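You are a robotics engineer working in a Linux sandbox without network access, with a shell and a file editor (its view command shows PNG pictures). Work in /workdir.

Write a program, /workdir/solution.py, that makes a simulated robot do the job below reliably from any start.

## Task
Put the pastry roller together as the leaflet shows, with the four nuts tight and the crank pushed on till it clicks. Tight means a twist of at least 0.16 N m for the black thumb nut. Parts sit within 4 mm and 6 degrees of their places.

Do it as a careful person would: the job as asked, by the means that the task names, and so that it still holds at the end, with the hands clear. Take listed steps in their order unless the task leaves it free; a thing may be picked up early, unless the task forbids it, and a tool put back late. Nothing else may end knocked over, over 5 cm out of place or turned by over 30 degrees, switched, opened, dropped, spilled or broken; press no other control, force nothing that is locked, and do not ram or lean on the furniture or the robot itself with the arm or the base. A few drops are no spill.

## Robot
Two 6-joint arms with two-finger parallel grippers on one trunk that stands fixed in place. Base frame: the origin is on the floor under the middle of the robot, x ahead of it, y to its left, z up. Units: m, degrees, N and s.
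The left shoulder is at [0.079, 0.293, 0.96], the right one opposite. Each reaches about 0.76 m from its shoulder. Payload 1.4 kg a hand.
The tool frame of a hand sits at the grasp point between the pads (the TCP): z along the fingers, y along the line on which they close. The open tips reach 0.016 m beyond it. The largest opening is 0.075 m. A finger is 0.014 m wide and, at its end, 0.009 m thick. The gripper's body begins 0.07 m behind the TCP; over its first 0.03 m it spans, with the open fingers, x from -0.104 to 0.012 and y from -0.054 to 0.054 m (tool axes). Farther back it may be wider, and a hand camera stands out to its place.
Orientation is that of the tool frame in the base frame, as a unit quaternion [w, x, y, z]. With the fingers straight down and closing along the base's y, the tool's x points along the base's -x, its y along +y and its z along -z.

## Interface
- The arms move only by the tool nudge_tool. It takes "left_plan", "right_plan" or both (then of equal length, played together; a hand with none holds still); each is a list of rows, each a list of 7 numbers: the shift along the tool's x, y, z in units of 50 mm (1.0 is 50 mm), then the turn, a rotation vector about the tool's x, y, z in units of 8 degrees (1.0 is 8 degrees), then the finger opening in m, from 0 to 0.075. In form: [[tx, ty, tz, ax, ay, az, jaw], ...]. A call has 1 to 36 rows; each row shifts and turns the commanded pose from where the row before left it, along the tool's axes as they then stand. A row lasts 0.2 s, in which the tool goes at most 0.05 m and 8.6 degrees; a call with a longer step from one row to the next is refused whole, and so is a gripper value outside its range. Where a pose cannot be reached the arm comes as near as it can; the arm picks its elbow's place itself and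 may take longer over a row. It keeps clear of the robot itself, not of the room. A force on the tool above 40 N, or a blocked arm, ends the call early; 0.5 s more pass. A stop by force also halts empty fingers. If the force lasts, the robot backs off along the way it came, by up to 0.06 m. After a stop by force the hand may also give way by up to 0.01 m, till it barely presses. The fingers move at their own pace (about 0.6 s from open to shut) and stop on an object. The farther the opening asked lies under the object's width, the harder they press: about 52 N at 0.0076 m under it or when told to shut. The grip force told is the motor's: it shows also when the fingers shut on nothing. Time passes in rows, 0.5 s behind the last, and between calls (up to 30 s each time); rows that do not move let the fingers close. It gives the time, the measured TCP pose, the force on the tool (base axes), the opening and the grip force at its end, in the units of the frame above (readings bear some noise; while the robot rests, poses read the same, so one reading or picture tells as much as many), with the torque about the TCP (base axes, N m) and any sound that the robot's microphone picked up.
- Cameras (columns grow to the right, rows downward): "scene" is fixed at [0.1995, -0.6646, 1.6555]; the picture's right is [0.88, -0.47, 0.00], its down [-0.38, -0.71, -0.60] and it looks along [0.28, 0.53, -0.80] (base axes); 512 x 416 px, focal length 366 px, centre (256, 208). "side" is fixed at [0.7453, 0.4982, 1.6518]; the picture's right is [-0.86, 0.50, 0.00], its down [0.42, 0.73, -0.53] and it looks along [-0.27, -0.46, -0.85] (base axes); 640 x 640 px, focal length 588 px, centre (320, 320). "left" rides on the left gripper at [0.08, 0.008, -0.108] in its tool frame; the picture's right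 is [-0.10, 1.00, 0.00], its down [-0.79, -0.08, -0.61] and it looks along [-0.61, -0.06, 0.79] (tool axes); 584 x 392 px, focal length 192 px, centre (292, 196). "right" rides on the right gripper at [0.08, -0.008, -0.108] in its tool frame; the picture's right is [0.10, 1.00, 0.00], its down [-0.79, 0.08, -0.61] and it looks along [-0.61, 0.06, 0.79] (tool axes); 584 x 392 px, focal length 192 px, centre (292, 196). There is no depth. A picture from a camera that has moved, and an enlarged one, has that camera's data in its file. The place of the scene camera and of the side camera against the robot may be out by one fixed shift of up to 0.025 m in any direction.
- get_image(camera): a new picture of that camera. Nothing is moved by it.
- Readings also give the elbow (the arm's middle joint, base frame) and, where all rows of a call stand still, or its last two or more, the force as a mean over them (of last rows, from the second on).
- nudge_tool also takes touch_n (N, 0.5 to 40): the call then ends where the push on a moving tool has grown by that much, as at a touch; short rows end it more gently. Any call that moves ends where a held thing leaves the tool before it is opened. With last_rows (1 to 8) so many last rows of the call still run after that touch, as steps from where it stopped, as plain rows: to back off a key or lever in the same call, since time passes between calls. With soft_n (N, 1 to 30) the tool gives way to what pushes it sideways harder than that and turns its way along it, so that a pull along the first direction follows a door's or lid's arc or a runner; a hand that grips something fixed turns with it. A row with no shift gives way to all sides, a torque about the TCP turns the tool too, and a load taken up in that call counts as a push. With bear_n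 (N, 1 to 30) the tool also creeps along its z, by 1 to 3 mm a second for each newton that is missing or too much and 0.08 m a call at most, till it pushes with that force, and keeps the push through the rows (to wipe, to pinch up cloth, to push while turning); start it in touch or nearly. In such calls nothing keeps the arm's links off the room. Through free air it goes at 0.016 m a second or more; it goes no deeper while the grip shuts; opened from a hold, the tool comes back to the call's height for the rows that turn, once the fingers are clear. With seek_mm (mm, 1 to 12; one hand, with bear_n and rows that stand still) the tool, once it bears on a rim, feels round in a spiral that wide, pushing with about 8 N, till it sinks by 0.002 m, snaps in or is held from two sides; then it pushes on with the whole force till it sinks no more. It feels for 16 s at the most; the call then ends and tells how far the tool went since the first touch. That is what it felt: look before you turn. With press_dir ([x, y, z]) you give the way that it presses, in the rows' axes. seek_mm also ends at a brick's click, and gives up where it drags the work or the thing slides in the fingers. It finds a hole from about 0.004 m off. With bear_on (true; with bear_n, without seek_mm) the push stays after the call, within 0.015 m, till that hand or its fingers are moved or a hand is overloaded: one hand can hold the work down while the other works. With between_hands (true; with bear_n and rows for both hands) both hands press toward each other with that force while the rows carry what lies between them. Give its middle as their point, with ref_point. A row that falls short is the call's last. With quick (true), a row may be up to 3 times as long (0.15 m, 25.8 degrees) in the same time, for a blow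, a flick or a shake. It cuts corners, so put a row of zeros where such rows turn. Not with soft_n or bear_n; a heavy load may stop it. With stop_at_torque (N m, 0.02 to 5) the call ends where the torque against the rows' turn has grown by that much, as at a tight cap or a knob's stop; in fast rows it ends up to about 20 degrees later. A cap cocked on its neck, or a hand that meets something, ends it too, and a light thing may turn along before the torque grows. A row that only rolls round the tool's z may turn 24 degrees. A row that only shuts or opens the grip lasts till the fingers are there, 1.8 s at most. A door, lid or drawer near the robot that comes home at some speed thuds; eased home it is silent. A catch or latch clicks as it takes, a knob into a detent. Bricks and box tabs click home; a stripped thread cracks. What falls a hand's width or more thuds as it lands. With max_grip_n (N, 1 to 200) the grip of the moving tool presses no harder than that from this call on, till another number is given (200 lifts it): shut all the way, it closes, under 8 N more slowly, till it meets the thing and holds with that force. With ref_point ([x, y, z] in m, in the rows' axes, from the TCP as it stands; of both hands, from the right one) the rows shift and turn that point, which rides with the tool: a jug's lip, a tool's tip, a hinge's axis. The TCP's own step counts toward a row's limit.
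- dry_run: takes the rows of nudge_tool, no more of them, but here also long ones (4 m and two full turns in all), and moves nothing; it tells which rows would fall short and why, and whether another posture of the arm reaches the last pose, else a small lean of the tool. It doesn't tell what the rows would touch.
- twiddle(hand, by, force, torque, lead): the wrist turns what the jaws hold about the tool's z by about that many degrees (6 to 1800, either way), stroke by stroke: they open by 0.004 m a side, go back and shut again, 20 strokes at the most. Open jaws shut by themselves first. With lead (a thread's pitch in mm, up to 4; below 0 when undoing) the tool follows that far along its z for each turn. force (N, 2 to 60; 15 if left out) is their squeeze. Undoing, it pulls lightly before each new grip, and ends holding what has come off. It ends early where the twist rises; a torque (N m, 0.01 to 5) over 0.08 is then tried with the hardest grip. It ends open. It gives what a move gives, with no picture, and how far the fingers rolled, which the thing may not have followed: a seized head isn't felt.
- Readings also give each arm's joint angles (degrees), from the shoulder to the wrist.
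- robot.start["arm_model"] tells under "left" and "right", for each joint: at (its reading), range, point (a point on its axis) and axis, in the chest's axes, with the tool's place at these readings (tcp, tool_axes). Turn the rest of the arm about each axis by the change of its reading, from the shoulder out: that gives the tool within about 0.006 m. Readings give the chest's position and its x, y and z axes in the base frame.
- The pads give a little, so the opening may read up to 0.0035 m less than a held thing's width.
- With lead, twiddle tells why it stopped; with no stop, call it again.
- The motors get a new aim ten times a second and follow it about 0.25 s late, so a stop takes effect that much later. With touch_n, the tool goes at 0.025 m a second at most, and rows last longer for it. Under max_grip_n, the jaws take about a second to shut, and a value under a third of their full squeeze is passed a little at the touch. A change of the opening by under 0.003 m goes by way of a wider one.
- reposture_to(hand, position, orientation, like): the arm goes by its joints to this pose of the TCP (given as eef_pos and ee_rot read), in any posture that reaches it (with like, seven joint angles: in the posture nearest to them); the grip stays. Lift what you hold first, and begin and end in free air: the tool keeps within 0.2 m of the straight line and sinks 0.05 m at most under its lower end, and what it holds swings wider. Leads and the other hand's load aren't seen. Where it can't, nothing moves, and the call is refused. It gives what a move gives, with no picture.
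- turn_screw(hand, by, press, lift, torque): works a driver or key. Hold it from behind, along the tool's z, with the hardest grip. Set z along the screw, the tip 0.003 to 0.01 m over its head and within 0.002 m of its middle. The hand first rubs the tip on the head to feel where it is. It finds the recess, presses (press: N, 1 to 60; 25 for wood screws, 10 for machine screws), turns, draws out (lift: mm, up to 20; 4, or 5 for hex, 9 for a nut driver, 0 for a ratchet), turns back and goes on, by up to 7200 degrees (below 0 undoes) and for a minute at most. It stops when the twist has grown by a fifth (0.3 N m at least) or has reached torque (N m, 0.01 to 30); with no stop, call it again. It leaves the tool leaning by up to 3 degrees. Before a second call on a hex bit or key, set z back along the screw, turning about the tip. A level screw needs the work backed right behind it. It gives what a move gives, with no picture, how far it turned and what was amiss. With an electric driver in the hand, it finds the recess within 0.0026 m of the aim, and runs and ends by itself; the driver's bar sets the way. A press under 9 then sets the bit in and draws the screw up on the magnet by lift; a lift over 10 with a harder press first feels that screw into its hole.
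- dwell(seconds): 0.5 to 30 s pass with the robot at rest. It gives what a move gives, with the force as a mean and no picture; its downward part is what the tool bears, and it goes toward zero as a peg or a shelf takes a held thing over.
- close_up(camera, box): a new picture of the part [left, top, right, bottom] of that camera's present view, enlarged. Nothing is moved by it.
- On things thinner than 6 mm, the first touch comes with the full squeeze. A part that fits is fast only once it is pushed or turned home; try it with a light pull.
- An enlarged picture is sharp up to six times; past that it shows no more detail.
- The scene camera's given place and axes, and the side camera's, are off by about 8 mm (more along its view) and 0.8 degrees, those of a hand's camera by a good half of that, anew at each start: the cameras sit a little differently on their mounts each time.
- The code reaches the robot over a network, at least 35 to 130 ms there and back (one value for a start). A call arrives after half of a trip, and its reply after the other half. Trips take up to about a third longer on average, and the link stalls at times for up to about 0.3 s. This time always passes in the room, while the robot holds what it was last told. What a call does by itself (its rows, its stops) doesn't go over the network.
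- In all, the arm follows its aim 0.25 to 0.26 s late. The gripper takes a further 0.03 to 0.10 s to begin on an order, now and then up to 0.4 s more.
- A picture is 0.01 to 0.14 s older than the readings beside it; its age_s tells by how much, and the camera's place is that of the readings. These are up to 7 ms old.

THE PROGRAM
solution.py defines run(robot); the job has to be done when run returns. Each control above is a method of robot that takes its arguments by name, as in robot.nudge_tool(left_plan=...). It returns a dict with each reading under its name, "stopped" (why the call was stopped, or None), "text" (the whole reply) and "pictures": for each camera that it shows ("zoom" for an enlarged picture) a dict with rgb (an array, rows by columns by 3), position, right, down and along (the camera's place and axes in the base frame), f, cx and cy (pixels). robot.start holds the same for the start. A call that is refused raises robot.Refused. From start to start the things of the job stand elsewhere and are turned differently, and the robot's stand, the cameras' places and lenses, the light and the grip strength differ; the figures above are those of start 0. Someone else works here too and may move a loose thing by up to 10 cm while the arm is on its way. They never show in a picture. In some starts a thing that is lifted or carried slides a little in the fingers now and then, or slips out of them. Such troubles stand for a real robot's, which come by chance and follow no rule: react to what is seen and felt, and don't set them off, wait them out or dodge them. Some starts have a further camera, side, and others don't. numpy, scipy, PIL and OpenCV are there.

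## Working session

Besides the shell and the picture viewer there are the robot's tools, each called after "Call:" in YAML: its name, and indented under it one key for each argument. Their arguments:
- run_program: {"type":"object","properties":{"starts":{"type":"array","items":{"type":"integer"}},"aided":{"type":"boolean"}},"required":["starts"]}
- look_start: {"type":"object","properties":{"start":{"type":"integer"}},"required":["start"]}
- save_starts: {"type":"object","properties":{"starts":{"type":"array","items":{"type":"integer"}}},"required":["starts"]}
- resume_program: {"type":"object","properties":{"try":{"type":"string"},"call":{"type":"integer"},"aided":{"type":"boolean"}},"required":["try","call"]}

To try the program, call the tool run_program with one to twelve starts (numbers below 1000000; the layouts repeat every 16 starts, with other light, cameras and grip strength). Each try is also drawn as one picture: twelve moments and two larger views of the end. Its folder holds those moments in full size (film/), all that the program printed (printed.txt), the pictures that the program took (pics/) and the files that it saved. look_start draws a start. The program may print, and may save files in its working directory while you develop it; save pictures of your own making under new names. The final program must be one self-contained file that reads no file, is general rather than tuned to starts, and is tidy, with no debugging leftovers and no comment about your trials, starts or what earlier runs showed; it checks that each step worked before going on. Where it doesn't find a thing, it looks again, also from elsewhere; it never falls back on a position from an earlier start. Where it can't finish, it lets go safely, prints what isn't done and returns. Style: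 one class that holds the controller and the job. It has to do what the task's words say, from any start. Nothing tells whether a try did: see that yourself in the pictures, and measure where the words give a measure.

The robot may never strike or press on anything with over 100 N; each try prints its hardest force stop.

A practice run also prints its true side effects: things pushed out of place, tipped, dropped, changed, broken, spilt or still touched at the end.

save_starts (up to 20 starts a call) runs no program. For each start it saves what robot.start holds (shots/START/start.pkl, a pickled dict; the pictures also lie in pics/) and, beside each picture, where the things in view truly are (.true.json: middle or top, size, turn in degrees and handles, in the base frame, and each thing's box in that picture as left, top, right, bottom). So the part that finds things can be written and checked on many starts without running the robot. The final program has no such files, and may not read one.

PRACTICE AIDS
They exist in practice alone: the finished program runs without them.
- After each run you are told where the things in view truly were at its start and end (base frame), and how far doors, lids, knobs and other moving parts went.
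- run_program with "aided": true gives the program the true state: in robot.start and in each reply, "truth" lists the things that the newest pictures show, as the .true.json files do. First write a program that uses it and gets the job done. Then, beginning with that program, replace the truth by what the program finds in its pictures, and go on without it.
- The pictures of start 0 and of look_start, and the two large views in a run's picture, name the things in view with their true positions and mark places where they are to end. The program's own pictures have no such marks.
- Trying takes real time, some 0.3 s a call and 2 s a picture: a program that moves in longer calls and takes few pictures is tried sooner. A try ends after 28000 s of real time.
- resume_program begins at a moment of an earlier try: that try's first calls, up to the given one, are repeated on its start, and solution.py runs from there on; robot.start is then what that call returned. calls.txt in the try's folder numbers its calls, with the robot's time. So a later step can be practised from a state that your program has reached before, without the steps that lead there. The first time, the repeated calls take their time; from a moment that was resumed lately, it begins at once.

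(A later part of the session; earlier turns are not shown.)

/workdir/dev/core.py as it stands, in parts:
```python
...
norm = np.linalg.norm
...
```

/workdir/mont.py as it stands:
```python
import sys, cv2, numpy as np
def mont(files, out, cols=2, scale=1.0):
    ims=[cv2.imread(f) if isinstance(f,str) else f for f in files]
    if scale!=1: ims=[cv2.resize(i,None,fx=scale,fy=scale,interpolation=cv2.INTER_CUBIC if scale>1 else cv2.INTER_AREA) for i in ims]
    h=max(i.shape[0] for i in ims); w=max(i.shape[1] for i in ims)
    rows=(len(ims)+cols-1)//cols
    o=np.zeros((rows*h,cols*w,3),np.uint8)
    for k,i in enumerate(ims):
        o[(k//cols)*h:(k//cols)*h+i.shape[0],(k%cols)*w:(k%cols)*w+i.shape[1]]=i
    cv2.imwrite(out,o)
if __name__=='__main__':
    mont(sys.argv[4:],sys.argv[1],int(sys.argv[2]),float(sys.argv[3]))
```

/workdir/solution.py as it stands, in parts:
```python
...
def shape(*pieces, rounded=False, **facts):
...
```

Call:
run_program:
  starts: [143,144,145,146,149,150,153,154,155,157]

```text
start 143: the program ran to its end; ended at 2074 s after 838 calls; force stops 0; side effects: none; picture: runs/057_start143/film.png
truly, at the start (base frame, m): pastry roller base middle [0.4, -0.237, 0.812], turned 175.0 degrees; riser block middle [0.317, 0.301, 0.76], turned 168.0 degrees; riser block middle [0.485, 0.024, 0.764], turned 110.0 degrees; lower bearing middle [0.516, 0.154, 0.754], turned 70.0 degrees; lower bearing middle [0.699, 0.072, 0.75], turned 177.0 degrees; middle bearing middle [0.64, 0.222, 0.76], turned -147.0 degrees; middle bearing middle [0.537, 0.21, 0.764], turned -90.0 degrees; bearing cap middle [0.607, -0.122, 0.75], turned 3.0 degrees; bearing cap middle [0.563, 0.044, 0.754], turned 2.0 degrees; long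 drive roller middle [0.343, -0.514, 0.767], turned 179.0 degrees; short top roller middle [0.418, -0.505, 0.767], turned 179.0 degrees; feed table middle [0.547, -0.447, 0.791], turned 128.0 degrees; flour pan middle [0.651, -0.242, 0.753], turned -61.0 degrees; black thumb nut middle [0.395, -0.073, 0.749], turned -33.0 degrees; black thumb nut middle [0.33, 0.05, 0.753], turned -93.0 degrees; black thumb nut middle [0.335, 0.136, 0.753], turned -95.0 degrees
truly, at the end (base frame, m): pastry roller base middle [0.4, -0.237, 0.812], turned 175.0 degrees; riser block middle [0.469, -0.242, 0.776], turned 175.0 degrees; riser block middle [0.331, -0.232, 0.776], turned 176.0 degrees; lower bearing middle [0.33, -0.231, 0.806], turned -3.0 degrees; lower bearing middle [0.47, -0.242, 0.806], turned 175.0 degrees; middle bearing middle [0.33, -0.23, 0.836], turned 176.0 degrees; middle bearing middle [0.471, -0.242, 0.836], turned 175.0 degrees; bearing cap middle [0.331, -0.23, 0.866], turned -5.0 degrees; bearing cap middle [0.469, -0.242, 0.866], turned -5.0 degrees; long drive roller middle [0.397, -0.235, 0.816], turned 85.0 degrees; short top roller middle [0.407, -0.236, 0.856], turned 85.0 degrees; feed table middle [0.407, -0.16, 0.803], turned 175.0 degrees; flour pan middle [0.394, -0.312, 0.769], turned -5.0 degrees; black thumb nut middle [0.332, -0.203, 0.885], turned 16.0 degrees; black thumb nut middle [0.328, -0.259, 0.885], turned 52.0 degrees; black thumb nut middle [0.467, -0.27, 0.885], turned 152.0 degrees

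start 144: the program ran to its end; ended at 2142 s after 888 calls; force stops 0; side effects: none; picture: runs/057_start144/film.png
truly, at the start (base frame, m): pastry roller base middle [0.421, -0.153, 0.812], turned 173.0 degrees; riser block middle [0.386, 0.248, 0.764], turned -156.0 degrees; riser block middle [0.637, -0.156, 0.76], turned -153.0 degrees; lower bearing middle [0.551, 0.212, 0.754], turned 45.0 degrees; lower bearing middle [0.66, 0.385, 0.75], turned 43.0 degrees; middle bearing middle [0.537, 0.397, 0.76], turned -85.0 degrees; middle bearing middle [0.707, -0.054, 0.76], turned -21.0 degrees; bearing cap middle [0.483, 0.141, 0.754], turned -173.0 degrees; bearing cap middle [0.504, 0.277, 0.754], turned 86.0 degrees; long drive roller middle [0.396, -0.491, 0.767], turned -171.0 degrees; short top roller middle [0.469, -0.47, 0.767], turned -171.0 degrees; feed table middle [0.628, -0.262, 0.787], turned 175.0 degrees; flour pan middle [0.538, -0.404, 0.757], turned -81.0 degrees; black thumb nut middle [0.385, 0.366, 0.749], turned 37.0 degrees; black thumb nut middle [0.572, -0.043, 0.749], turned -73.0 degrees; black thumb nut middle [0.454, 0.056, 0.753], turned 50.0 degrees
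truly, at the end (base frame, m): pastry roller base middle [0.421, -0.153, 0.812], turned 173.0 degrees; riser block middle [0.351, -0.144, 0.776], turned 172.0 degrees; riser block middle [0.491, -0.162, 0.776], turned -7.0 degrees; lower bearing middle [0.351, -0.145, 0.806], turned -8.0 degrees; lower bearing middle [0.491, -0.162, 0.806], turned 173.0 degrees; middle bearing middle [0.352, -0.144, 0.836], turned 173.0 degrees; middle bearing middle [0.491, -0.162, 0.836], turned -7.0 degrees; bearing cap middle [0.351, -0.144, 0.866], turned 173.0 degrees; bearing cap middle [0.491, -0.162, 0.866], turned -7.0 degrees; long drive roller middle [0.421, -0.153, 0.816], turned 83.0 degrees; short top roller middle [0.429, -0.155, 0.856], turned 83.0 degrees; feed table middle [0.431, -0.077, 0.803], turned 173.0 degrees; flour pan middle [0.412, -0.229, 0.769], turned -6.0 degrees; black thumb nut middle [0.494, -0.133, 0.885], turned -134.0 degrees; black thumb nut middle [0.487, -0.189, 0.885], turned 53.0 degrees; black thumb nut middle [0.348, -0.172, 0.885], turned 88.0 degrees

start 145: the program ran to its end; ended at 1933 s after 808 calls; force stops 0; side effects: none; picture: runs/057_start145/film.png
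truly, at the start (base frame, m): pastry roller base middle [0.43, -0.05, 0.812], turned -90.0 degrees; riser block middle [0.472, 0.502, 0.76], turned -33.0 degrees; riser block middle [0.45, 0.338, 0.764], turned 81.0 degrees; lower bearing middle [0.397, 0.077, 0.75], turned -92.0 degrees; lower bearing middle [0.336, 0.349, 0.754], turned 121.0 degrees; middle bearing middle [0.582, 0.224, 0.764], turned -15.0 degrees; middle bearing middle [0.489, 0.237, 0.764], turned 119.0 degrees; bearing cap middle [0.605, 0.463, 0.75], turned 46.0 degrees; bearing cap middle [0.662, 0.172, 0.75], turned 11.0 degrees; long drive roller middle [0.325, -0.379, 0.767], turned -177.0 degrees; short top roller middle [0.399, -0.366, 0.767], turned -177.0 degrees; feed table middle [0.51, -0.242, 0.789], turned -114.0 degrees; flour pan middle [0.627, 0.003, 0.753], turned 5.0 degrees; black thumb nut middle [0.416, 0.199, 0.753], turned -127.0 degrees; black thumb nut middle [0.384, 0.433, 0.749], turned -32.0 degrees; black thumb nut middle [0.297, 0.453, 0.749], turned -90.0 degrees
truly, at the end (base frame, m): pastry roller base middle [0.43, -0.05, 0.812], turned -90.0 degrees; riser block middle [0.43, 0.019, 0.776], turned -90.0 degrees; riser block middle [0.43, -0.121, 0.776], turned 90.0 degrees; lower bearing middle [0.429, -0.121, 0.806], turned -90.0 degrees; lower bearing middle [0.429, 0.021, 0.806], turned 90.0 degrees; middle bearing middle [0.429, 0.021, 0.836], turned -90.0 degrees; middle bearing middle [0.429, -0.12, 0.836], turned 90.0 degrees; bearing cap middle [0.429, -0.12, 0.866], turned 90.0 degrees; bearing cap middle [0.429, 0.021, 0.866], turned 90.0 degrees; long drive roller middle [0.429, -0.049, 0.816], turned -180.0 degrees; short top roller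 middle [0.429, -0.041, 0.856], turned -180.0 degrees; feed table middle [0.353, -0.05, 0.803], turned -90.0 degrees; flour pan middle [0.507, -0.051, 0.769], turned -90.0 degrees; black thumb nut middle [0.402, 0.02, 0.885], turned 40.0 degrees; black thumb nut middle [0.458, 0.02, 0.885], turned 68.0 degrees; black thumb nut middle [0.402, -0.12, 0.885], turned -39.0 degrees

start 146: the program ran to its end; ended at 1854 s after 812 calls; force stops 0; side effects: none; picture: runs/057_start146/film.png
truly, at the start (base frame, m): pastry roller base middle [0.425, -0.124, 0.812], turned -76.0 degrees; riser block middle [0.348, 0.301, 0.764], turned -172.0 degrees; riser block middle [0.45, 0.438, 0.76], turned 98.0 degrees; lower bearing middle [0.5, 0.191, 0.754], turned 117.0 degrees; lower bearing middle [0.44, 0.245, 0.754], turned -90.0 degrees; middle bearing middle [0.435, 0.044, 0.76], turned -98.0 degrees; middle bearing middle [0.629, 0.359, 0.76], turned 72.0 degrees; bearing cap middle [0.611, -0.061, 0.75], turned -157.0 degrees; bearing cap middle [0.561, 0.031, 0.75], turned 88.0 degrees; long drive roller middle [0.336, -0.417, 0.767], turned 180.0 degrees; short top roller middle [0.411, -0.408, 0.767], turned 180.0 degrees; feed table middle [0.596, -0.36, 0.789], turned 149.0 degrees; flour pan middle [0.49, -0.355, 0.757], turned -90.0 degrees; black thumb nut middle [0.574, 0.251, 0.753], turned 53.0 degrees; black thumb nut middle [0.353, 0.184, 0.753], turned -81.0 degrees; black thumb nut middle [0.285, 0.041, 0.749], turned 14.0 degrees
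truly, at the end (base frame, m): pastry roller base middle [0.425, -0.124, 0.812], turned -76.0 degrees; riser block middle [0.442, -0.193, 0.776], turned 104.0 degrees; riser block middle [0.408, -0.057, 0.776], turned 104.0 degrees; lower bearing middle [0.442, -0.192, 0.806], turned 103.0 degrees; lower bearing middle [0.409, -0.057, 0.806], turned 104.0 degrees; middle bearing middle [0.442, -0.192, 0.836], turned -76.0 degrees; middle bearing middle [0.409, -0.057, 0.836], turned 104.0 degrees; bearing cap middle [0.409, -0.056, 0.866], turned -76.0 degrees; bearing cap middle [0.442, -0.192, 0.866], turned 104.0 degrees; long drive roller middle [0.426, -0.128, 0.816], turned -166.0 degrees; short top roller middle [0.424, -0.118, 0.856], turned -166.0 degrees; feed table middle [0.349, -0.142, 0.803], turned -76.0 degrees; flour pan middle [0.5, -0.105, 0.769], turned 104.0 degrees; black thumb nut middle [0.435, -0.05, 0.885], turned 57.0 degrees; black thumb nut middle [0.414, -0.199, 0.885], turned -7.0 degrees; black thumb nut middle [0.468, -0.186, 0.885], turned -53.0 degrees

start 149: the program ran to its end; ended at 1977 s after 832 calls; force stops 0; side effects: none; picture: runs/057_start149/film.png
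truly, at the start (base frame, m): pastry roller base middle [0.438, -0.162, 0.812], turned -91.0 degrees; riser block middle [0.479, 0.245, 0.764], turned -90.0 degrees; riser block middle [0.682, 0.016, 0.76], turned 171.0 degrees; lower bearing middle [0.611, -0.037, 0.75], turned -144.0 degrees; lower bearing middle [0.44, 0.195, 0.754], turned -90.0 degrees; middle bearing middle [0.377, 0.365, 0.76], turned 6.0 degrees; middle bearing middle [0.48, 0.372, 0.76], turned -72.0 degrees; bearing cap middle [0.43, 0.117, 0.754], turned 126.0 degrees; bearing cap middle [0.526, 0.097, 0.754], turned 108.0 degrees; long drive roller middle [0.346, -0.472, 0.767], turned -177.0 degrees; short top roller middle [0.421, -0.459, 0.767], turned -177.0 degrees; feed table middle [0.582, -0.397, 0.791], turned -87.0 degrees; flour pan middle [0.636, -0.185, 0.753], turned 70.0 degrees; black thumb nut middle [0.62, 0.333, 0.749], turned -75.0 degrees; black thumb nut middle [0.285, -0.045, 0.749], turned 89.0 degrees; black thumb nut middle [0.573, 0.218, 0.753], turned -129.0 degrees
truly, at the end (base frame, m): pastry roller base middle [0.438, -0.162, 0.812], turned -92.0 degrees; riser block middle [0.436, -0.232, 0.776], turned 88.0 degrees; riser block middle [0.44, -0.091, 0.776], turned 88.0 degrees; lower bearing middle [0.44, -0.092, 0.806], turned -92.0 degrees; lower bearing middle [0.436, -0.232, 0.806], turned -91.0 degrees; middle bearing middle [0.436, -0.232, 0.836], turned 88.0 degrees; middle bearing middle [0.44, -0.092, 0.836], turned -92.0 degrees; bearing cap middle [0.436, -0.232, 0.866], turned 88.0 degrees; bearing cap middle [0.44, -0.092, 0.866], turned 88.0 degrees; long drive roller middle [0.438, -0.162, 0.816], turned 178.0 degrees; short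 top roller middle [0.439, -0.157, 0.856], turned 178.0 degrees; feed table middle [0.361, -0.159, 0.803], turned 88.0 degrees; flour pan middle [0.515, -0.163, 0.769], turned -92.0 degrees; black thumb nut middle [0.468, -0.092, 0.885], turned -3.0 degrees; black thumb nut middle [0.464, -0.232, 0.885], turned 20.0 degrees; black thumb nut middle [0.412, -0.091, 0.885], turned 180.0 degrees

start 150: the program ran to its end; ended at 1953 s after 833 calls; force stops 0; side effects: none; picture: runs/057_start150/film.png
truly, at the start (base frame, m): pastry roller base middle [0.439, -0.108, 0.812], turned -86.0 degrees; riser block middle [0.397, 0.407, 0.76], turned -105.0 degrees; riser block middle [0.602, 0.434, 0.76], turned -67.0 degrees; lower bearing middle [0.444, 0.19, 0.754], turned -4.0 degrees; lower bearing middle [0.451, 0.044, 0.75], turned -117.0 degrees; middle bearing middle [0.707, 0.125, 0.76], turned 3.0 degrees; middle bearing middle [0.514, 0.236, 0.764], turned -98.0 degrees; bearing cap middle [0.524, 0.124, 0.754], turned 177.0 degrees; bearing cap middle [0.627, 0.006, 0.75], turned 13.0 degrees; long drive roller middle [0.386, -0.417, 0.767], turned 180.0 degrees; short top roller middle [0.461, -0.408, 0.767], turned 180.0 degrees; feed table middle [0.609, -0.334, 0.791], turned 178.0 degrees; flour pan middle [0.634, -0.202, 0.753], turned 54.0 degrees; black thumb nut middle [0.568, 0.289, 0.753], turned 9.0 degrees; black thumb nut middle [0.646, 0.172, 0.753], turned 150.0 degrees; black thumb nut middle [0.589, 0.184, 0.753], turned 68.0 degrees
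truly, at the end (base frame, m): pastry roller base middle [0.439, -0.108, 0.812], turned -86.0 degrees; riser block middle [0.444, -0.178, 0.776], turned 94.0 degrees; riser block middle [0.433, -0.038, 0.776], turned -86.0 degrees; lower bearing middle [0.434, -0.038, 0.806], turned 94.0 degrees; lower bearing middle [0.444, -0.177, 0.806], turned 94.0 degrees; middle bearing middle [0.433, -0.038, 0.836], turned 95.0 degrees; middle bearing middle [0.444, -0.177, 0.836], turned -86.0 degrees; bearing cap middle [0.444, -0.177, 0.866], turned 94.0 degrees; bearing cap middle [0.434, -0.038, 0.866], turned 94.0 degrees; long drive roller middle [0.439, -0.108, 0.816], turned -176.0 degrees; short top roller middle [0.438, -0.099, 0.856], turned -176.0 degrees; feed table middle [0.363, -0.113, 0.803], turned -86.0 degrees; flour pan middle [0.516, -0.101, 0.769], turned 94.0 degrees; black thumb nut middle [0.406, -0.04, 0.885], turned 20.0 degrees; black thumb nut middle [0.416, -0.18, 0.885], turned 155.0 degrees; black thumb nut middle [0.461, -0.036, 0.885], turned 120.0 degrees

start 153: the program ran to its end; ended at 2045 s after 848 calls; force stops 1, the hardest at 40 N; side effects: none; picture: runs/057_start153/film.png
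truly, at the start (base frame, m): pastry roller base middle [0.363, -0.249, 0.812], turned 93.0 degrees; riser block middle [0.309, 0.235, 0.764], turned 89.0 degrees; riser block middle [0.361, 0.025, 0.764], turned 134.0 degrees; lower bearing middle [0.34, 0.085, 0.754], turned -90.0 degrees; lower bearing middle [0.286, 0.15, 0.754], turned 117.0 degrees; middle bearing middle [0.362, -0.075, 0.76], turned -137.0 degrees; middle bearing middle [0.229, 0.321, 0.76], turned 156.0 degrees; bearing cap middle [0.472, 0.087, 0.754], turned -25.0 degrees; bearing cap middle [0.554, -0.115, 0.75], turned 179.0 degrees; long drive roller middle [0.236, -0.517, 0.767], turned 180.0 degrees; short top roller middle [0.311, -0.508, 0.767], turned 180.0 degrees; feed table middle [0.44, -0.422, 0.791], turned -11.0 degrees; flour pan middle [0.544, -0.307, 0.753], turned 78.0 degrees; black thumb nut middle [0.274, 0.005, 0.753], turned -102.0 degrees; black thumb nut middle [0.196, -0.198, 0.749], turned -149.0 degrees; black thumb nut middle [0.461, 0.21, 0.753], turned -135.0 degrees
truly, at the end (base frame, m): pastry roller base middle [0.362, -0.249, 0.812], turned 93.0 degrees; riser block middle [0.367, -0.318, 0.776], turned 94.0 degrees; riser block middle [0.358, -0.179, 0.776], turned 93.0 degrees; lower bearing middle [0.358, -0.178, 0.806], turned -87.0 degrees; lower bearing middle [0.367, -0.318, 0.806], turned 94.0 degrees; middle bearing middle [0.358, -0.179, 0.836], turned 93.0 degrees; middle bearing middle [0.367, -0.319, 0.836], turned 94.0 degrees; bearing cap middle [0.366, -0.319, 0.866], turned -86.0 degrees; bearing cap middle [0.358, -0.179, 0.866], turned -87.0 degrees; long drive roller middle [0.363, -0.248, 0.816], turned 4.0 degrees; short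 top roller middle [0.363, -0.255, 0.856], turned 4.0 degrees; feed table middle [0.439, -0.245, 0.803], turned -87.0 degrees; flour pan middle [0.286, -0.254, 0.769], turned 94.0 degrees; black thumb nut middle [0.386, -0.177, 0.885], turned -47.0 degrees; black thumb nut middle [0.33, -0.181, 0.885], turned 0.0 degrees; black thumb nut middle [0.394, -0.317, 0.885], turned -126.0 degrees

start 154: the program ran to its end; ended at 2206 s after 1173 calls; force stops 0; side effects: none; picture: runs/057_start154/film.png
truly, at the start (base frame, m): pastry roller base middle [0.51, -0.082, 0.812], turned -105.0 degrees; riser block middle [0.267, 0.033, 0.76], turned -161.0 degrees; riser block middle [0.39, 0.175, 0.764], turned -90.0 degrees; lower bearing middle [0.515, 0.225, 0.754], turned 68.0 degrees; lower bearing middle [0.376, 0.337, 0.754], turned -104.0 degrees; middle bearing middle [0.433, 0.083, 0.76], turned -76.0 degrees; middle bearing middle [0.496, 0.318, 0.764], turned -176.0 degrees; bearing cap middle [0.502, 0.175, 0.754], turned -90.0 degrees; bearing cap middle [0.576, 0.081, 0.75], turned 77.0 degrees; long drive roller middle [0.286, -0.367, 0.767], turned 180.0 degrees; short top roller middle [0.361, -0.358, 0.767], turned 180.0 degrees; feed table middle [0.582, -0.268, 0.789], turned 14.0 degrees; flour pan middle [0.44, -0.305, 0.757], turned -90.0 degrees; black thumb nut middle [0.237, 0.432, 0.749], turned 2.0 degrees; black thumb nut middle [0.296, 0.331, 0.753], turned -134.0 degrees; black thumb nut middle [0.298, -0.048, 0.749], turned -128.0 degrees
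truly, at the end (base frame, m): pastry roller base middle [0.51, -0.082, 0.812], turned -105.0 degrees; riser block middle [0.493, -0.15, 0.776], turned 75.0 degrees; riser block middle [0.528, -0.015, 0.776], turned -105.0 degrees; lower bearing middle [0.528, -0.014, 0.806], turned 75.0 degrees; lower bearing middle [0.491, -0.15, 0.806], turned -105.0 degrees; middle bearing middle [0.492, -0.149, 0.836], turned -105.0 degrees; middle bearing middle [0.529, -0.014, 0.836], turned -105.0 degrees; bearing cap middle [0.528, -0.014, 0.866], turned -105.0 degrees; bearing cap middle [0.492, -0.149, 0.866], turned 75.0 degrees; long drive roller middle [0.511, -0.082, 0.816], turned 165.0 degrees; short top roller middle [0.512, -0.074, 0.856], turned 165.0 degrees; feed table middle [0.436, -0.062, 0.803], turned 75.0 degrees; flour pan middle [0.585, -0.102, 0.769], turned -105.0 degrees; black thumb nut middle [0.555, -0.021, 0.885], turned -21.0 degrees; black thumb nut middle [0.465, -0.143, 0.885], turned -84.0 degrees; black thumb nut middle [0.519, -0.157, 0.885], turned -84.0 degrees

start 155: the program ran to its end; ended at 1749 s after 754 calls; force stops 0; side effects: none; picture: runs/057_start155/film.png
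truly, at the start (base frame, m): pastry roller base middle [0.419, 0.081, 0.812], turned -82.0 degrees; riser block middle [0.418, 0.595, 0.76], turned 83.0 degrees; riser block middle [0.57, 0.368, 0.764], turned 52.0 degrees; lower bearing middle [0.598, 0.611, 0.75], turned -124.0 degrees; lower bearing middle [0.438, 0.424, 0.754], turned -93.0 degrees; middle bearing middle [0.644, 0.231, 0.76], turned -64.0 degrees; middle bearing middle [0.552, 0.505, 0.764], turned -90.0 degrees; bearing cap middle [0.673, 0.358, 0.75], turned 130.0 degrees; bearing cap middle [0.633, 0.131, 0.75], turned 39.0 degrees; long drive roller middle [0.336, -0.217, 0.767], turned 180.0 degrees; short top roller middle [0.411, -0.208, 0.767], turned 180.0 degrees; feed table middle [0.621, 0.009, 0.787], turned 116.0 degrees; flour pan middle [0.491, -0.174, 0.757], turned 105.0 degrees; black thumb nut middle [0.416, 0.479, 0.753], turned 109.0 degrees; black thumb nut middle [0.473, 0.504, 0.753], turned 125.0 degrees; black thumb nut middle [0.355, 0.458, 0.753], turned -8.0 degrees
truly, at the end (base frame, m): pastry roller base middle [0.419, 0.081, 0.812], turned -82.0 degrees; riser block middle [0.428, 0.012, 0.776], turned 97.0 degrees; riser block middle [0.41, 0.15, 0.776], turned 97.0 degrees; lower bearing middle [0.41, 0.15, 0.806], turned -83.0 degrees; lower bearing middle [0.428, 0.012, 0.806], turned -83.0 degrees; middle bearing middle [0.41, 0.15, 0.836], turned -83.0 degrees; middle bearing middle [0.428, 0.011, 0.836], turned -82.0 degrees; bearing cap middle [0.41, 0.15, 0.866], turned 97.0 degrees; bearing cap middle [0.429, 0.011, 0.866], turned 97.0 degrees; long drive roller middle [0.419, 0.078, 0.816], turned -173.0 degrees; short top roller middle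 [0.418, 0.089, 0.856], turned -173.0 degrees; feed table middle [0.343, 0.072, 0.803], turned 98.0 degrees; flour pan middle [0.495, 0.092, 0.769], turned 97.0 degrees; black thumb nut middle [0.4, 0.008, 0.885], turned 125.0 degrees; black thumb nut middle [0.456, 0.015, 0.885], turned 44.0 degrees; black thumb nut middle [0.437, 0.154, 0.885], turned 110.0 degrees

start 157: the program ran to its end; ended at 1864 s after 788 calls; force stops 0; side effects: none; picture: runs/057_start157/film.png
truly, at the start (base frame, m): pastry roller base middle [0.417, -0.18, 0.812], turned 28.0 degrees; riser block middle [0.391, 0.168, 0.764], turned 124.0 degrees; riser block middle [0.564, 0.33, 0.76], turned 9.0 degrees; lower bearing middle [0.396, 0.047, 0.754], turned -141.0 degrees; lower bearing middle [0.292, 0.11, 0.754], turned 14.0 degrees; middle bearing middle [0.492, 0.108, 0.764], turned 173.0 degrees; middle bearing middle [0.502, 0.205, 0.764], turned -90.0 degrees; bearing cap middle [0.61, -0.224, 0.75], turned 168.0 degrees; bearing cap middle [0.599, -0.025, 0.75], turned -175.0 degrees; long drive roller middle [0.274, -0.524, 0.767], turned -179.0 degrees; short top roller middle [0.349, -0.513, 0.767], turned -179.0 degrees; feed table middle [0.552, -0.4, 0.789], turned 28.0 degrees; flour pan middle [0.427, -0.458, 0.757], turned -89.0 degrees; black thumb nut middle [0.351, 0.302, 0.749], turned 10.0 degrees; black thumb nut middle [0.233, -0.142, 0.749], turned -140.0 degrees; black thumb nut middle [0.26, 0.291, 0.749], turned -103.0 degrees
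truly, at the end (base frame, m): pastry roller base middle [0.417, -0.18, 0.812], turned 28.0 degrees; riser block middle [0.479, -0.146, 0.776], turned 28.0 degrees; riser block middle [0.355, -0.213, 0.776], turned 28.0 degrees; lower bearing middle [0.48, -0.147, 0.806], turned 28.0 degrees; lower bearing middle [0.354, -0.213, 0.806], turned -152.0 degrees; middle bearing middle [0.479, -0.147, 0.836], turned 28.0 degrees; middle bearing middle [0.355, -0.213, 0.836], turned -152.0 degrees; bearing cap middle [0.479, -0.146, 0.866], turned 28.0 degrees; bearing cap middle [0.355, -0.213, 0.866], turned 28.0 degrees; long drive roller middle [0.417, -0.18, 0.816], turned -62.0 degrees; short top roller middle [0.412, -0.182, 0.856], turned -62.0 degrees; feed table middle [0.454, -0.248, 0.803], turned 28.0 degrees; flour pan middle [0.382, -0.112, 0.769], turned 28.0 degrees; black thumb nut middle [0.342, -0.188, 0.885], turned -63.0 degrees; black thumb nut middle [0.465, -0.122, 0.885], turned 79.0 degrees; black thumb nut middle [0.492, -0.172, 0.885], turned -71.0 degrees
```

```bash
cd /workdir; for d in runs/057_start*; do echo "== $d: $(ls $d | tr '\n' ' ') printed: $(cat $d/printed.txt 2>/dev/null | head -c 300)"; grep -v -E "^[0-9]+ [0-9.]+ s (nudge_tool|close_up|get_image|dwell)$" $d/calls.txt | cut -c1-170 | awk '{k=$0; sub(/^[0-9]+ [0-9.]+ s /,"",k); c[k]++; if(!(k in f)) f[k]=$1; l[k]=$1} END{for(k in c) print "   ", c[k], "x", k, "first", f[k], "last", l[k]}' | sort -k1nr | head -12; done; tail -3 solution.py
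```

```text
== runs/057_start143: calls.txt film film.png pics printed.txt solution.py  printed: 
== runs/057_start144: calls.txt film film.png pics printed.txt solution.py  printed: 
== runs/057_start145: calls.txt film film.png pics printed.txt solution.py  printed: 
== runs/057_start146: calls.txt film film.png pics printed.txt solution.py  printed: 
== runs/057_start149: calls.txt film film.png pics printed.txt solution.py  printed: 
== runs/057_start150: calls.txt film film.png pics printed.txt solution.py  printed: 
== runs/057_start153: calls.txt film film.png pics printed.txt solution.py  printed: 
== runs/057_start154: calls.txt film film.png pics printed.txt solution.py  printed: 
    2 x reposture_to first 351 last 357
== runs/057_start155: calls.txt film film.png pics printed.txt solution.py  printed: 
== runs/057_start157: calls.txt film film.png pics printed.txt solution.py  printed: 

def run(robot):
    Assembler(robot).work()
```

View /workdir/runs/057_start154/film.png

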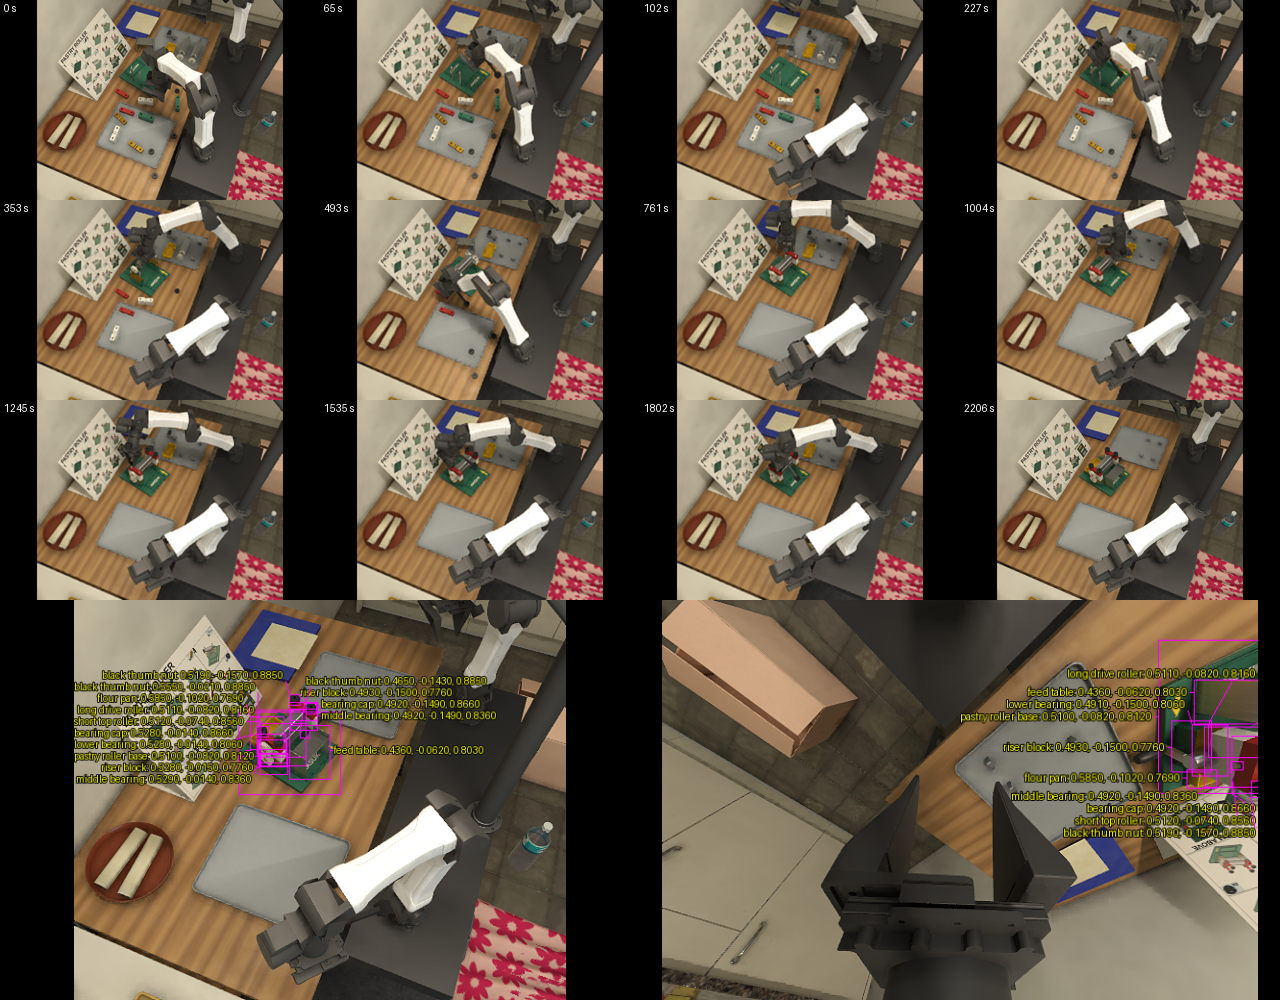

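View /workdir/runs/057_start153/film.png

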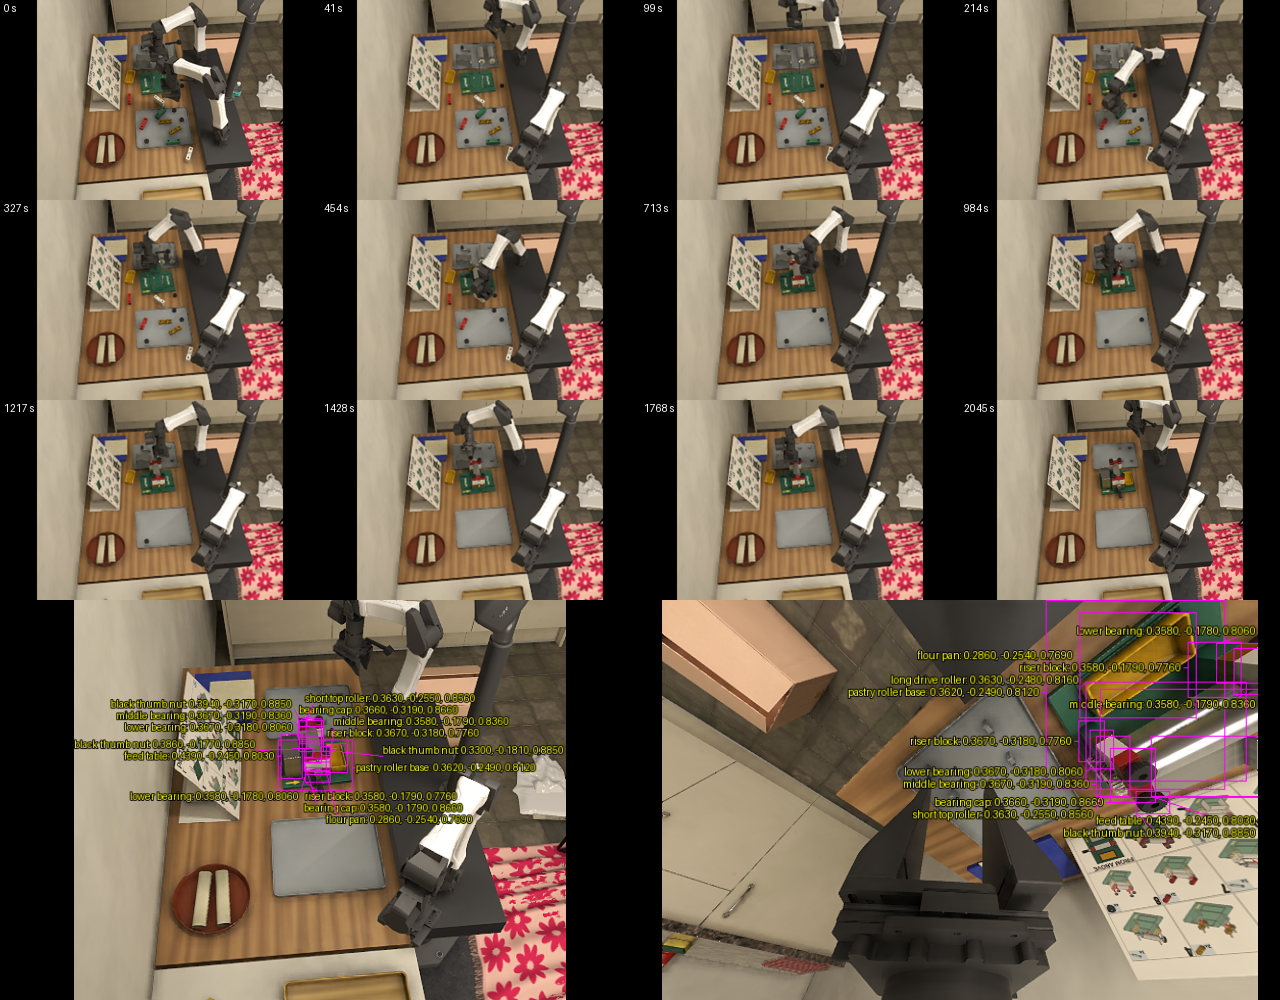

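```bash
cd /workdir; export OMP_NUM_THREADS=1; python3 - <<'EOF'
import numpy as np,glob,cv2
from mont import mont
fs=[]
for d in sorted(glob.glob('runs/057_start*')):
    p=sorted([f for f in glob.glob(d+'/pics/*.png') if '/000_' not in f],key=lambda f:int(f.split('/')[-1].split('_')[0]))
    im=cv2.imread(p[-1]); cv2.putText(im,d[-3:],(5,25),0,.9,(0,255,255),2); fs.append(im)
    print(d,len(p),p[-1].split('/')[-1])
fs+= [np.zeros_like(fs[0])]*2
cv2.imwrite('v/final_last.png',np.vstack([np.hstack(fs[i:i+3]) for i in range(0,12,3)]))
# base, long roller, short roller, feed table, pan
D={143:[(400,-237,175),(397,-235),(407,-236),(407,-160),(394,-312)],144:[(421,-153,173),(421,-153),(429,-155),(431,-77),(412,-229)],
145:[(430,-50,-90),(429,-49),(429,-41),(353,-50),(507,-51)],146:[(425,-124,-76),(426,-128),(424,-118),(349,-142),(500,-105)],
149:[(438,-162,-92),(438,-162),(439,-157),(361,-159),(515,-163)],150:[(439,-108,-86),(439,-108),(438,-99),(363,-113),(516,-101)],
153:[(362,-249,93),(363,-248),(363,-255),(439,-245),(286,-254)],154:[(510,-82,-105),(511,-82),(512,-74),(436,-62),(585,-102)],
155:[(419,81,-82),(419,78),(418,89),(343,72),(495,92)],157:[(417,-180,28),(417,-180),(412,-182),(454,-248),(382,-112)]}
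want=np.array([(2.5,0),(-6.5,0),(0,-77.7),(0,78)])
for k,v in D.items():
    a=np.radians(v[0][2]); R=np.array([[np.cos(a),-np.sin(a)],[np.sin(a),np.cos(a)]])
    e=(np.array(v[1:])-v[0][:2])@R-want; print(k,'long, short, table, pan off (mm):',np.round(np.linalg.norm(e,axis=1),1),np.round(e[:2,0],1))
EOF
head -5 runs/057_start153/calls.txt; grep -c . runs/057_start153/calls.txt; grep -i -E "stop|force|snap" runs/057_start153/calls.txt | head
```

```text
runs/057_start143 197 897_zoom.png
runs/057_start144 206 947_zoom.png
runs/057_start145 181 864_zoom.png
runs/057_start146 183 868_zoom.png
runs/057_start149 195 888_zoom.png
runs/057_start150 185 889_zoom.png
runs/057_start153 202 905_zoom.png
runs/057_start154 260 1234_zoom.png
runs/057_start155 174 812_zoom.png
runs/057_start157 171 845_zoom.png
143 long, short, table, pan off (mm): [1.9 1.7 0.5 2.8] [ 0.7 -0.4]
144 long, short, table, pan off (mm): [2.5 2.  1.2 1.5] [-2.5 -1.7]
145 long, short, table, pan off (mm): [3.6 2.7 0.7 1.4] [-3.5 -2.5]
146 long, short, table, pan off (mm): [1.6 0.6 1.  0.7] [1.6 0.4]
149 long, short, table, pan off (mm): [2.5 1.7 0.7 2. ] [-2.5  1.5]
150 long, short, table, pan off (mm): [2.5 2.6 1.6 1.8] [-2.5 -2.5]
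153 long, short, table, pan off (mm): [1.9 0.8 0.6 2.1] [-1.6  0.5]
154 long, short, table, pan off (mm): [2.9 1.8 1.1 0.4] [-2.8 -1.7]
155 long, short, table, pan off (mm): [0.6 1.6 2.  1.2] [ 0.5 -1.6]
157 long, short, table, pan off (mm): [2.5 1.3 0.8 1.8] [-2.5  1.1]
1 1.1 s nudge_tool
2 1.1 s get_image
3 5.4 s nudge_tool
4 7.8 s nudge_tool
5 7.9 s close_up
848
```

View /workdir/v/final_last.png

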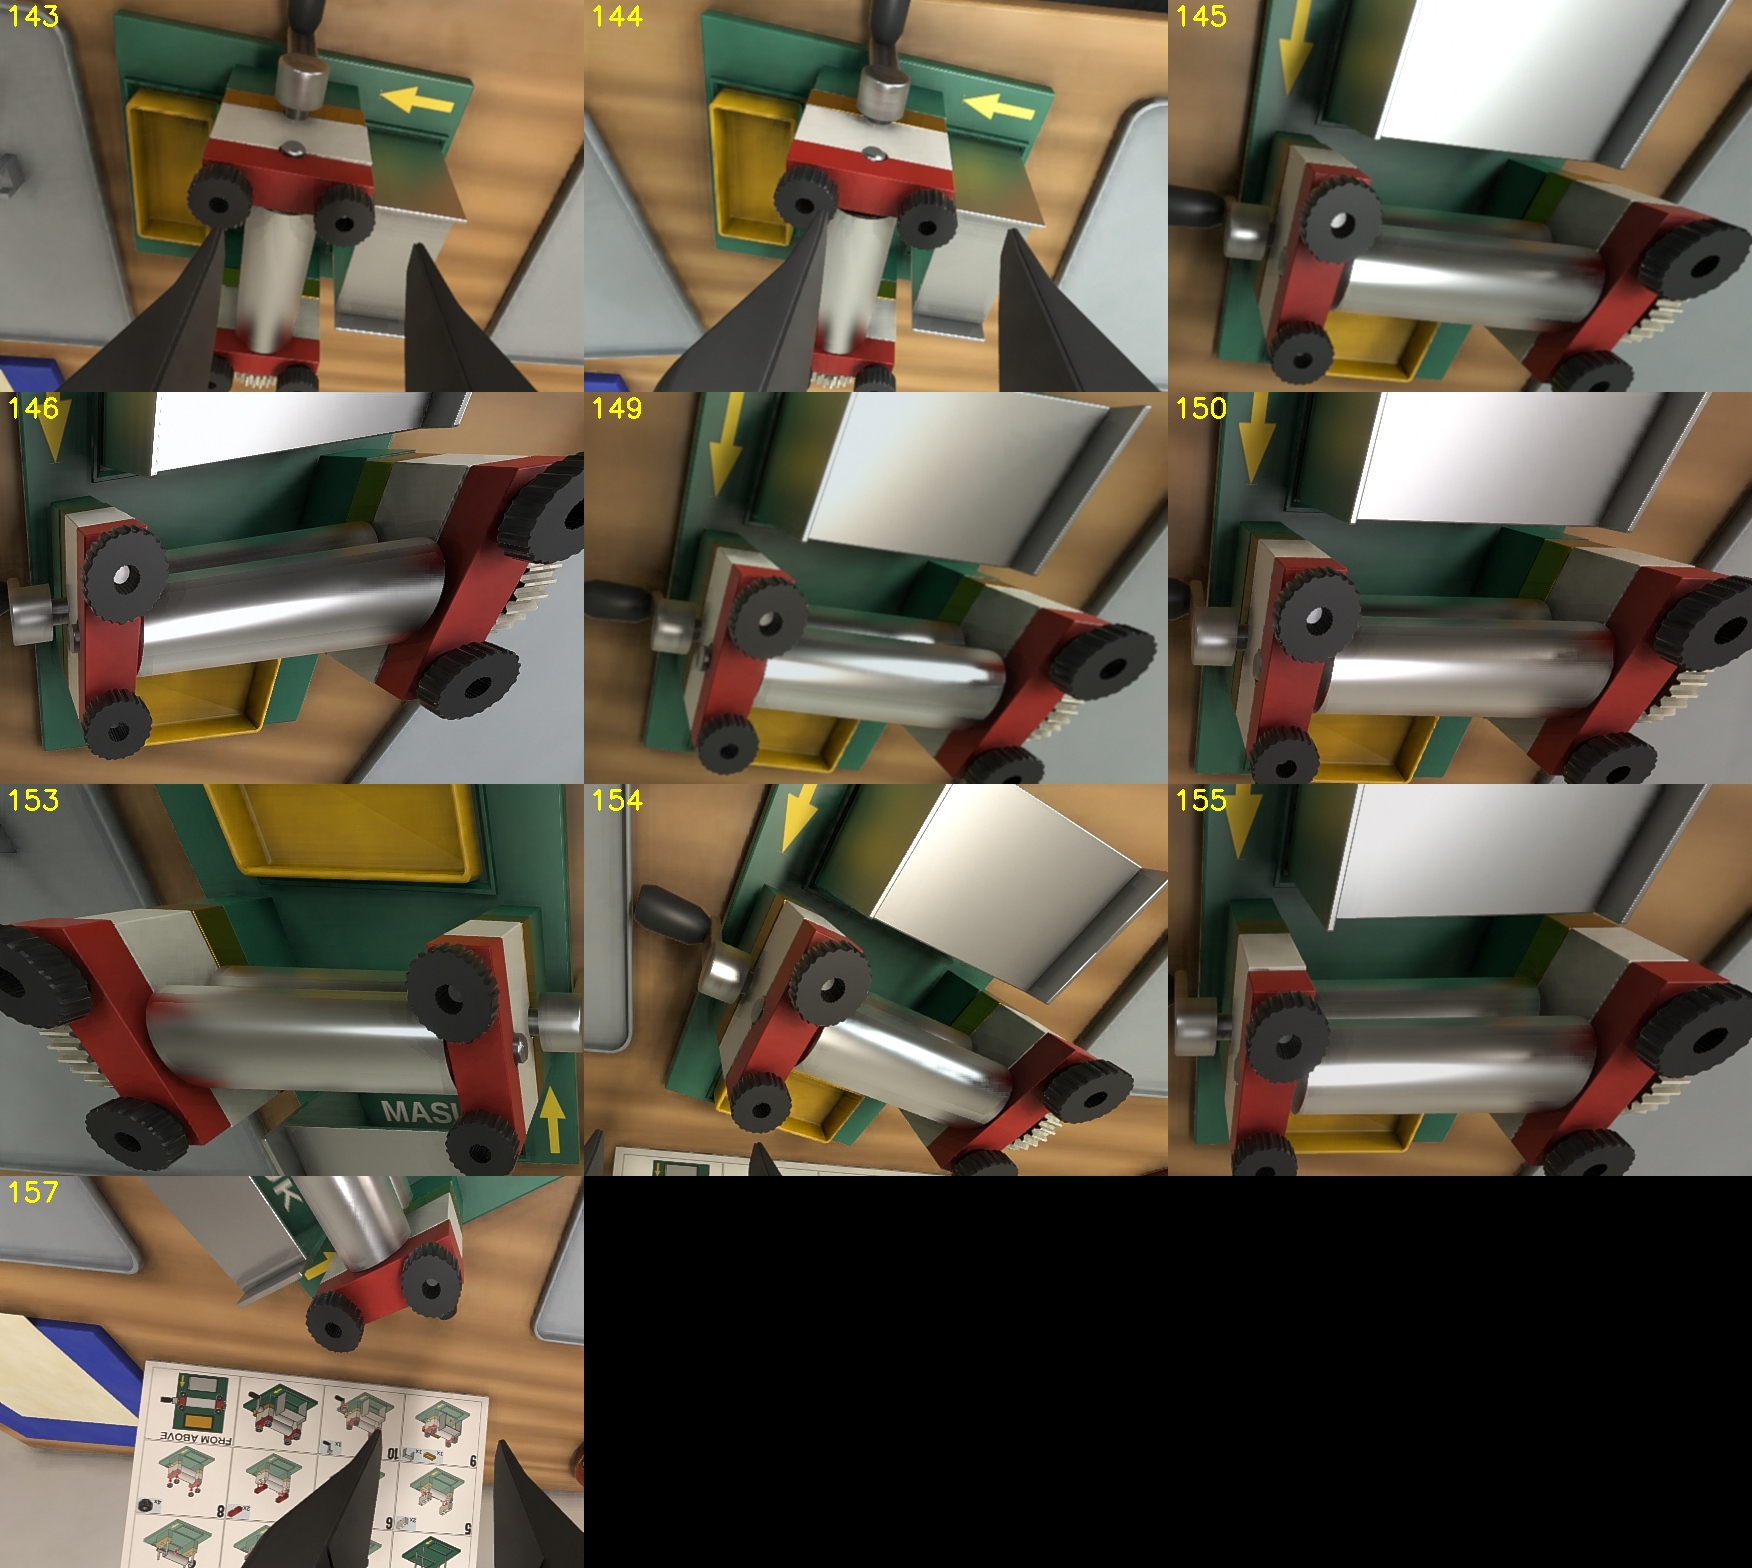

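```bash
cd /workdir; export OMP_NUM_THREADS=1; python3 - <<'EOF'
import numpy as np,glob,cv2
d='runs/057_start157'
p=sorted([f for f in glob.glob(d+'/pics/*.png') if '/000_' not in f],key=lambda f:int(f.split('/')[-1].split('_')[0]))
ims=[]
for f in p[-6:]:
    im=cv2.imread(f); cv2.putText(im,f.split('/')[-1],(5,25),0,.7,(0,255,255),2); ims.append(im)
top=np.vstack([np.hstack(ims[:3]),np.hstack(ims[3:])])
f=sorted(glob.glob(d+'/film/*.png'))[-1]; im=cv2.imread(f); print(f,im.shape)
im=cv2.resize(im,None,fx=900/im.shape[0],fy=900/im.shape[0],interpolation=cv2.INTER_CUBIC)
bot=np.zeros((900,top.shape[1],3),np.uint8); bot[:,:im.shape[1]]=im
cv2.imwrite('v/final_157.png',np.vstack([top,bot]))
EOF
tail -28 runs/057_start157/calls.txt | tr '\n' ';'; echo; for s in 143 145 153; do tail -22 runs/057_start$s/calls.txt | tr '\n' ';' | sed 's/ s nudge_tool/n/g; s/ s close_up/c/g'; echo; done; cmp solution.py runs/057_start157/solution.py && echo same
```

```text
runs/057_start157/film/11_1864s.png (400, 640, 3)
761 1815.0 s nudge_tool;762 1815.1 s close_up;763 1815.5 s close_up;764 1816.4 s nudge_tool;765 1817.2 s nudge_tool;766 1817.2 s close_up;767 1817.6 s close_up;768 1819.5 s nudge_tool;769 1821.7 s nudge_tool;770 1823.8 s nudge_tool;771 1826.0 s nudge_tool;772 1827.0 s nudge_tool;773 1827.0 s close_up;774 1827.5 s close_up;775 1829.2 s nudge_tool;776 1831.6 s nudge_tool;777 1834.0 s nudge_tool;778 1836.3 s nudge_tool;779 1837.1 s nudge_tool;780 1839.5 s nudge_tool;781 1841.8 s nudge_tool;782 1843.4 s nudge_tool;783 1844.5 s nudge_tool;784 1846.1 s nudge_tool;785 1853.2 s nudge_tool;786 1853.2 s close_up;787 1859.3 s nudge_tool;788 1863.8 s nudge_tool;
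817 2029.3n;818 2030.6n;819 2030.7c;820 2039.2n;821 2039.3c;822 2040.5c;823 2041.5n;824 2041.6c;825 2042.9 s get_image;826 2044.7n;827 2045.6n;828 2048.1n;829 2048.9n;830 2051.4n;831 2053.9n;832 2055.5n;833 2056.6n;834 2057.9n;835 2064.1n;836 2064.3c;837 2070.6n;838 2074.0n;
787 1893.0n;788 1894.2n;789 1894.2c;790 1899.5n;791 1899.5c;792 1900.5c;793 1901.4n;794 1901.5c;795 1902.6c;796 1904.4n;797 1906.6n;798 1908.8n;799 1909.6n;800 1912.0n;801 1914.4n;802 1916.1n;803 1917.3n;804 1918.8n;805 1922.6n;806 1922.7c;807 1928.6n;808 1932.6n;
827 2005.2n;828 2005.3c;829 2005.7c;830 2006.7n;831 2007.5n;832 2008.3n;833 2008.3c;834 2008.8c;835 2010.5n;836 2013.0n;837 2015.2n;838 2015.9n;839 2018.3n;840 2019.9n;841 2020.9n;842 2022.5n;843 2030.6n;844 2031.9n;845 2035.8n;846 2035.8c;847 2041.1n;848 2045.0n;
same
```

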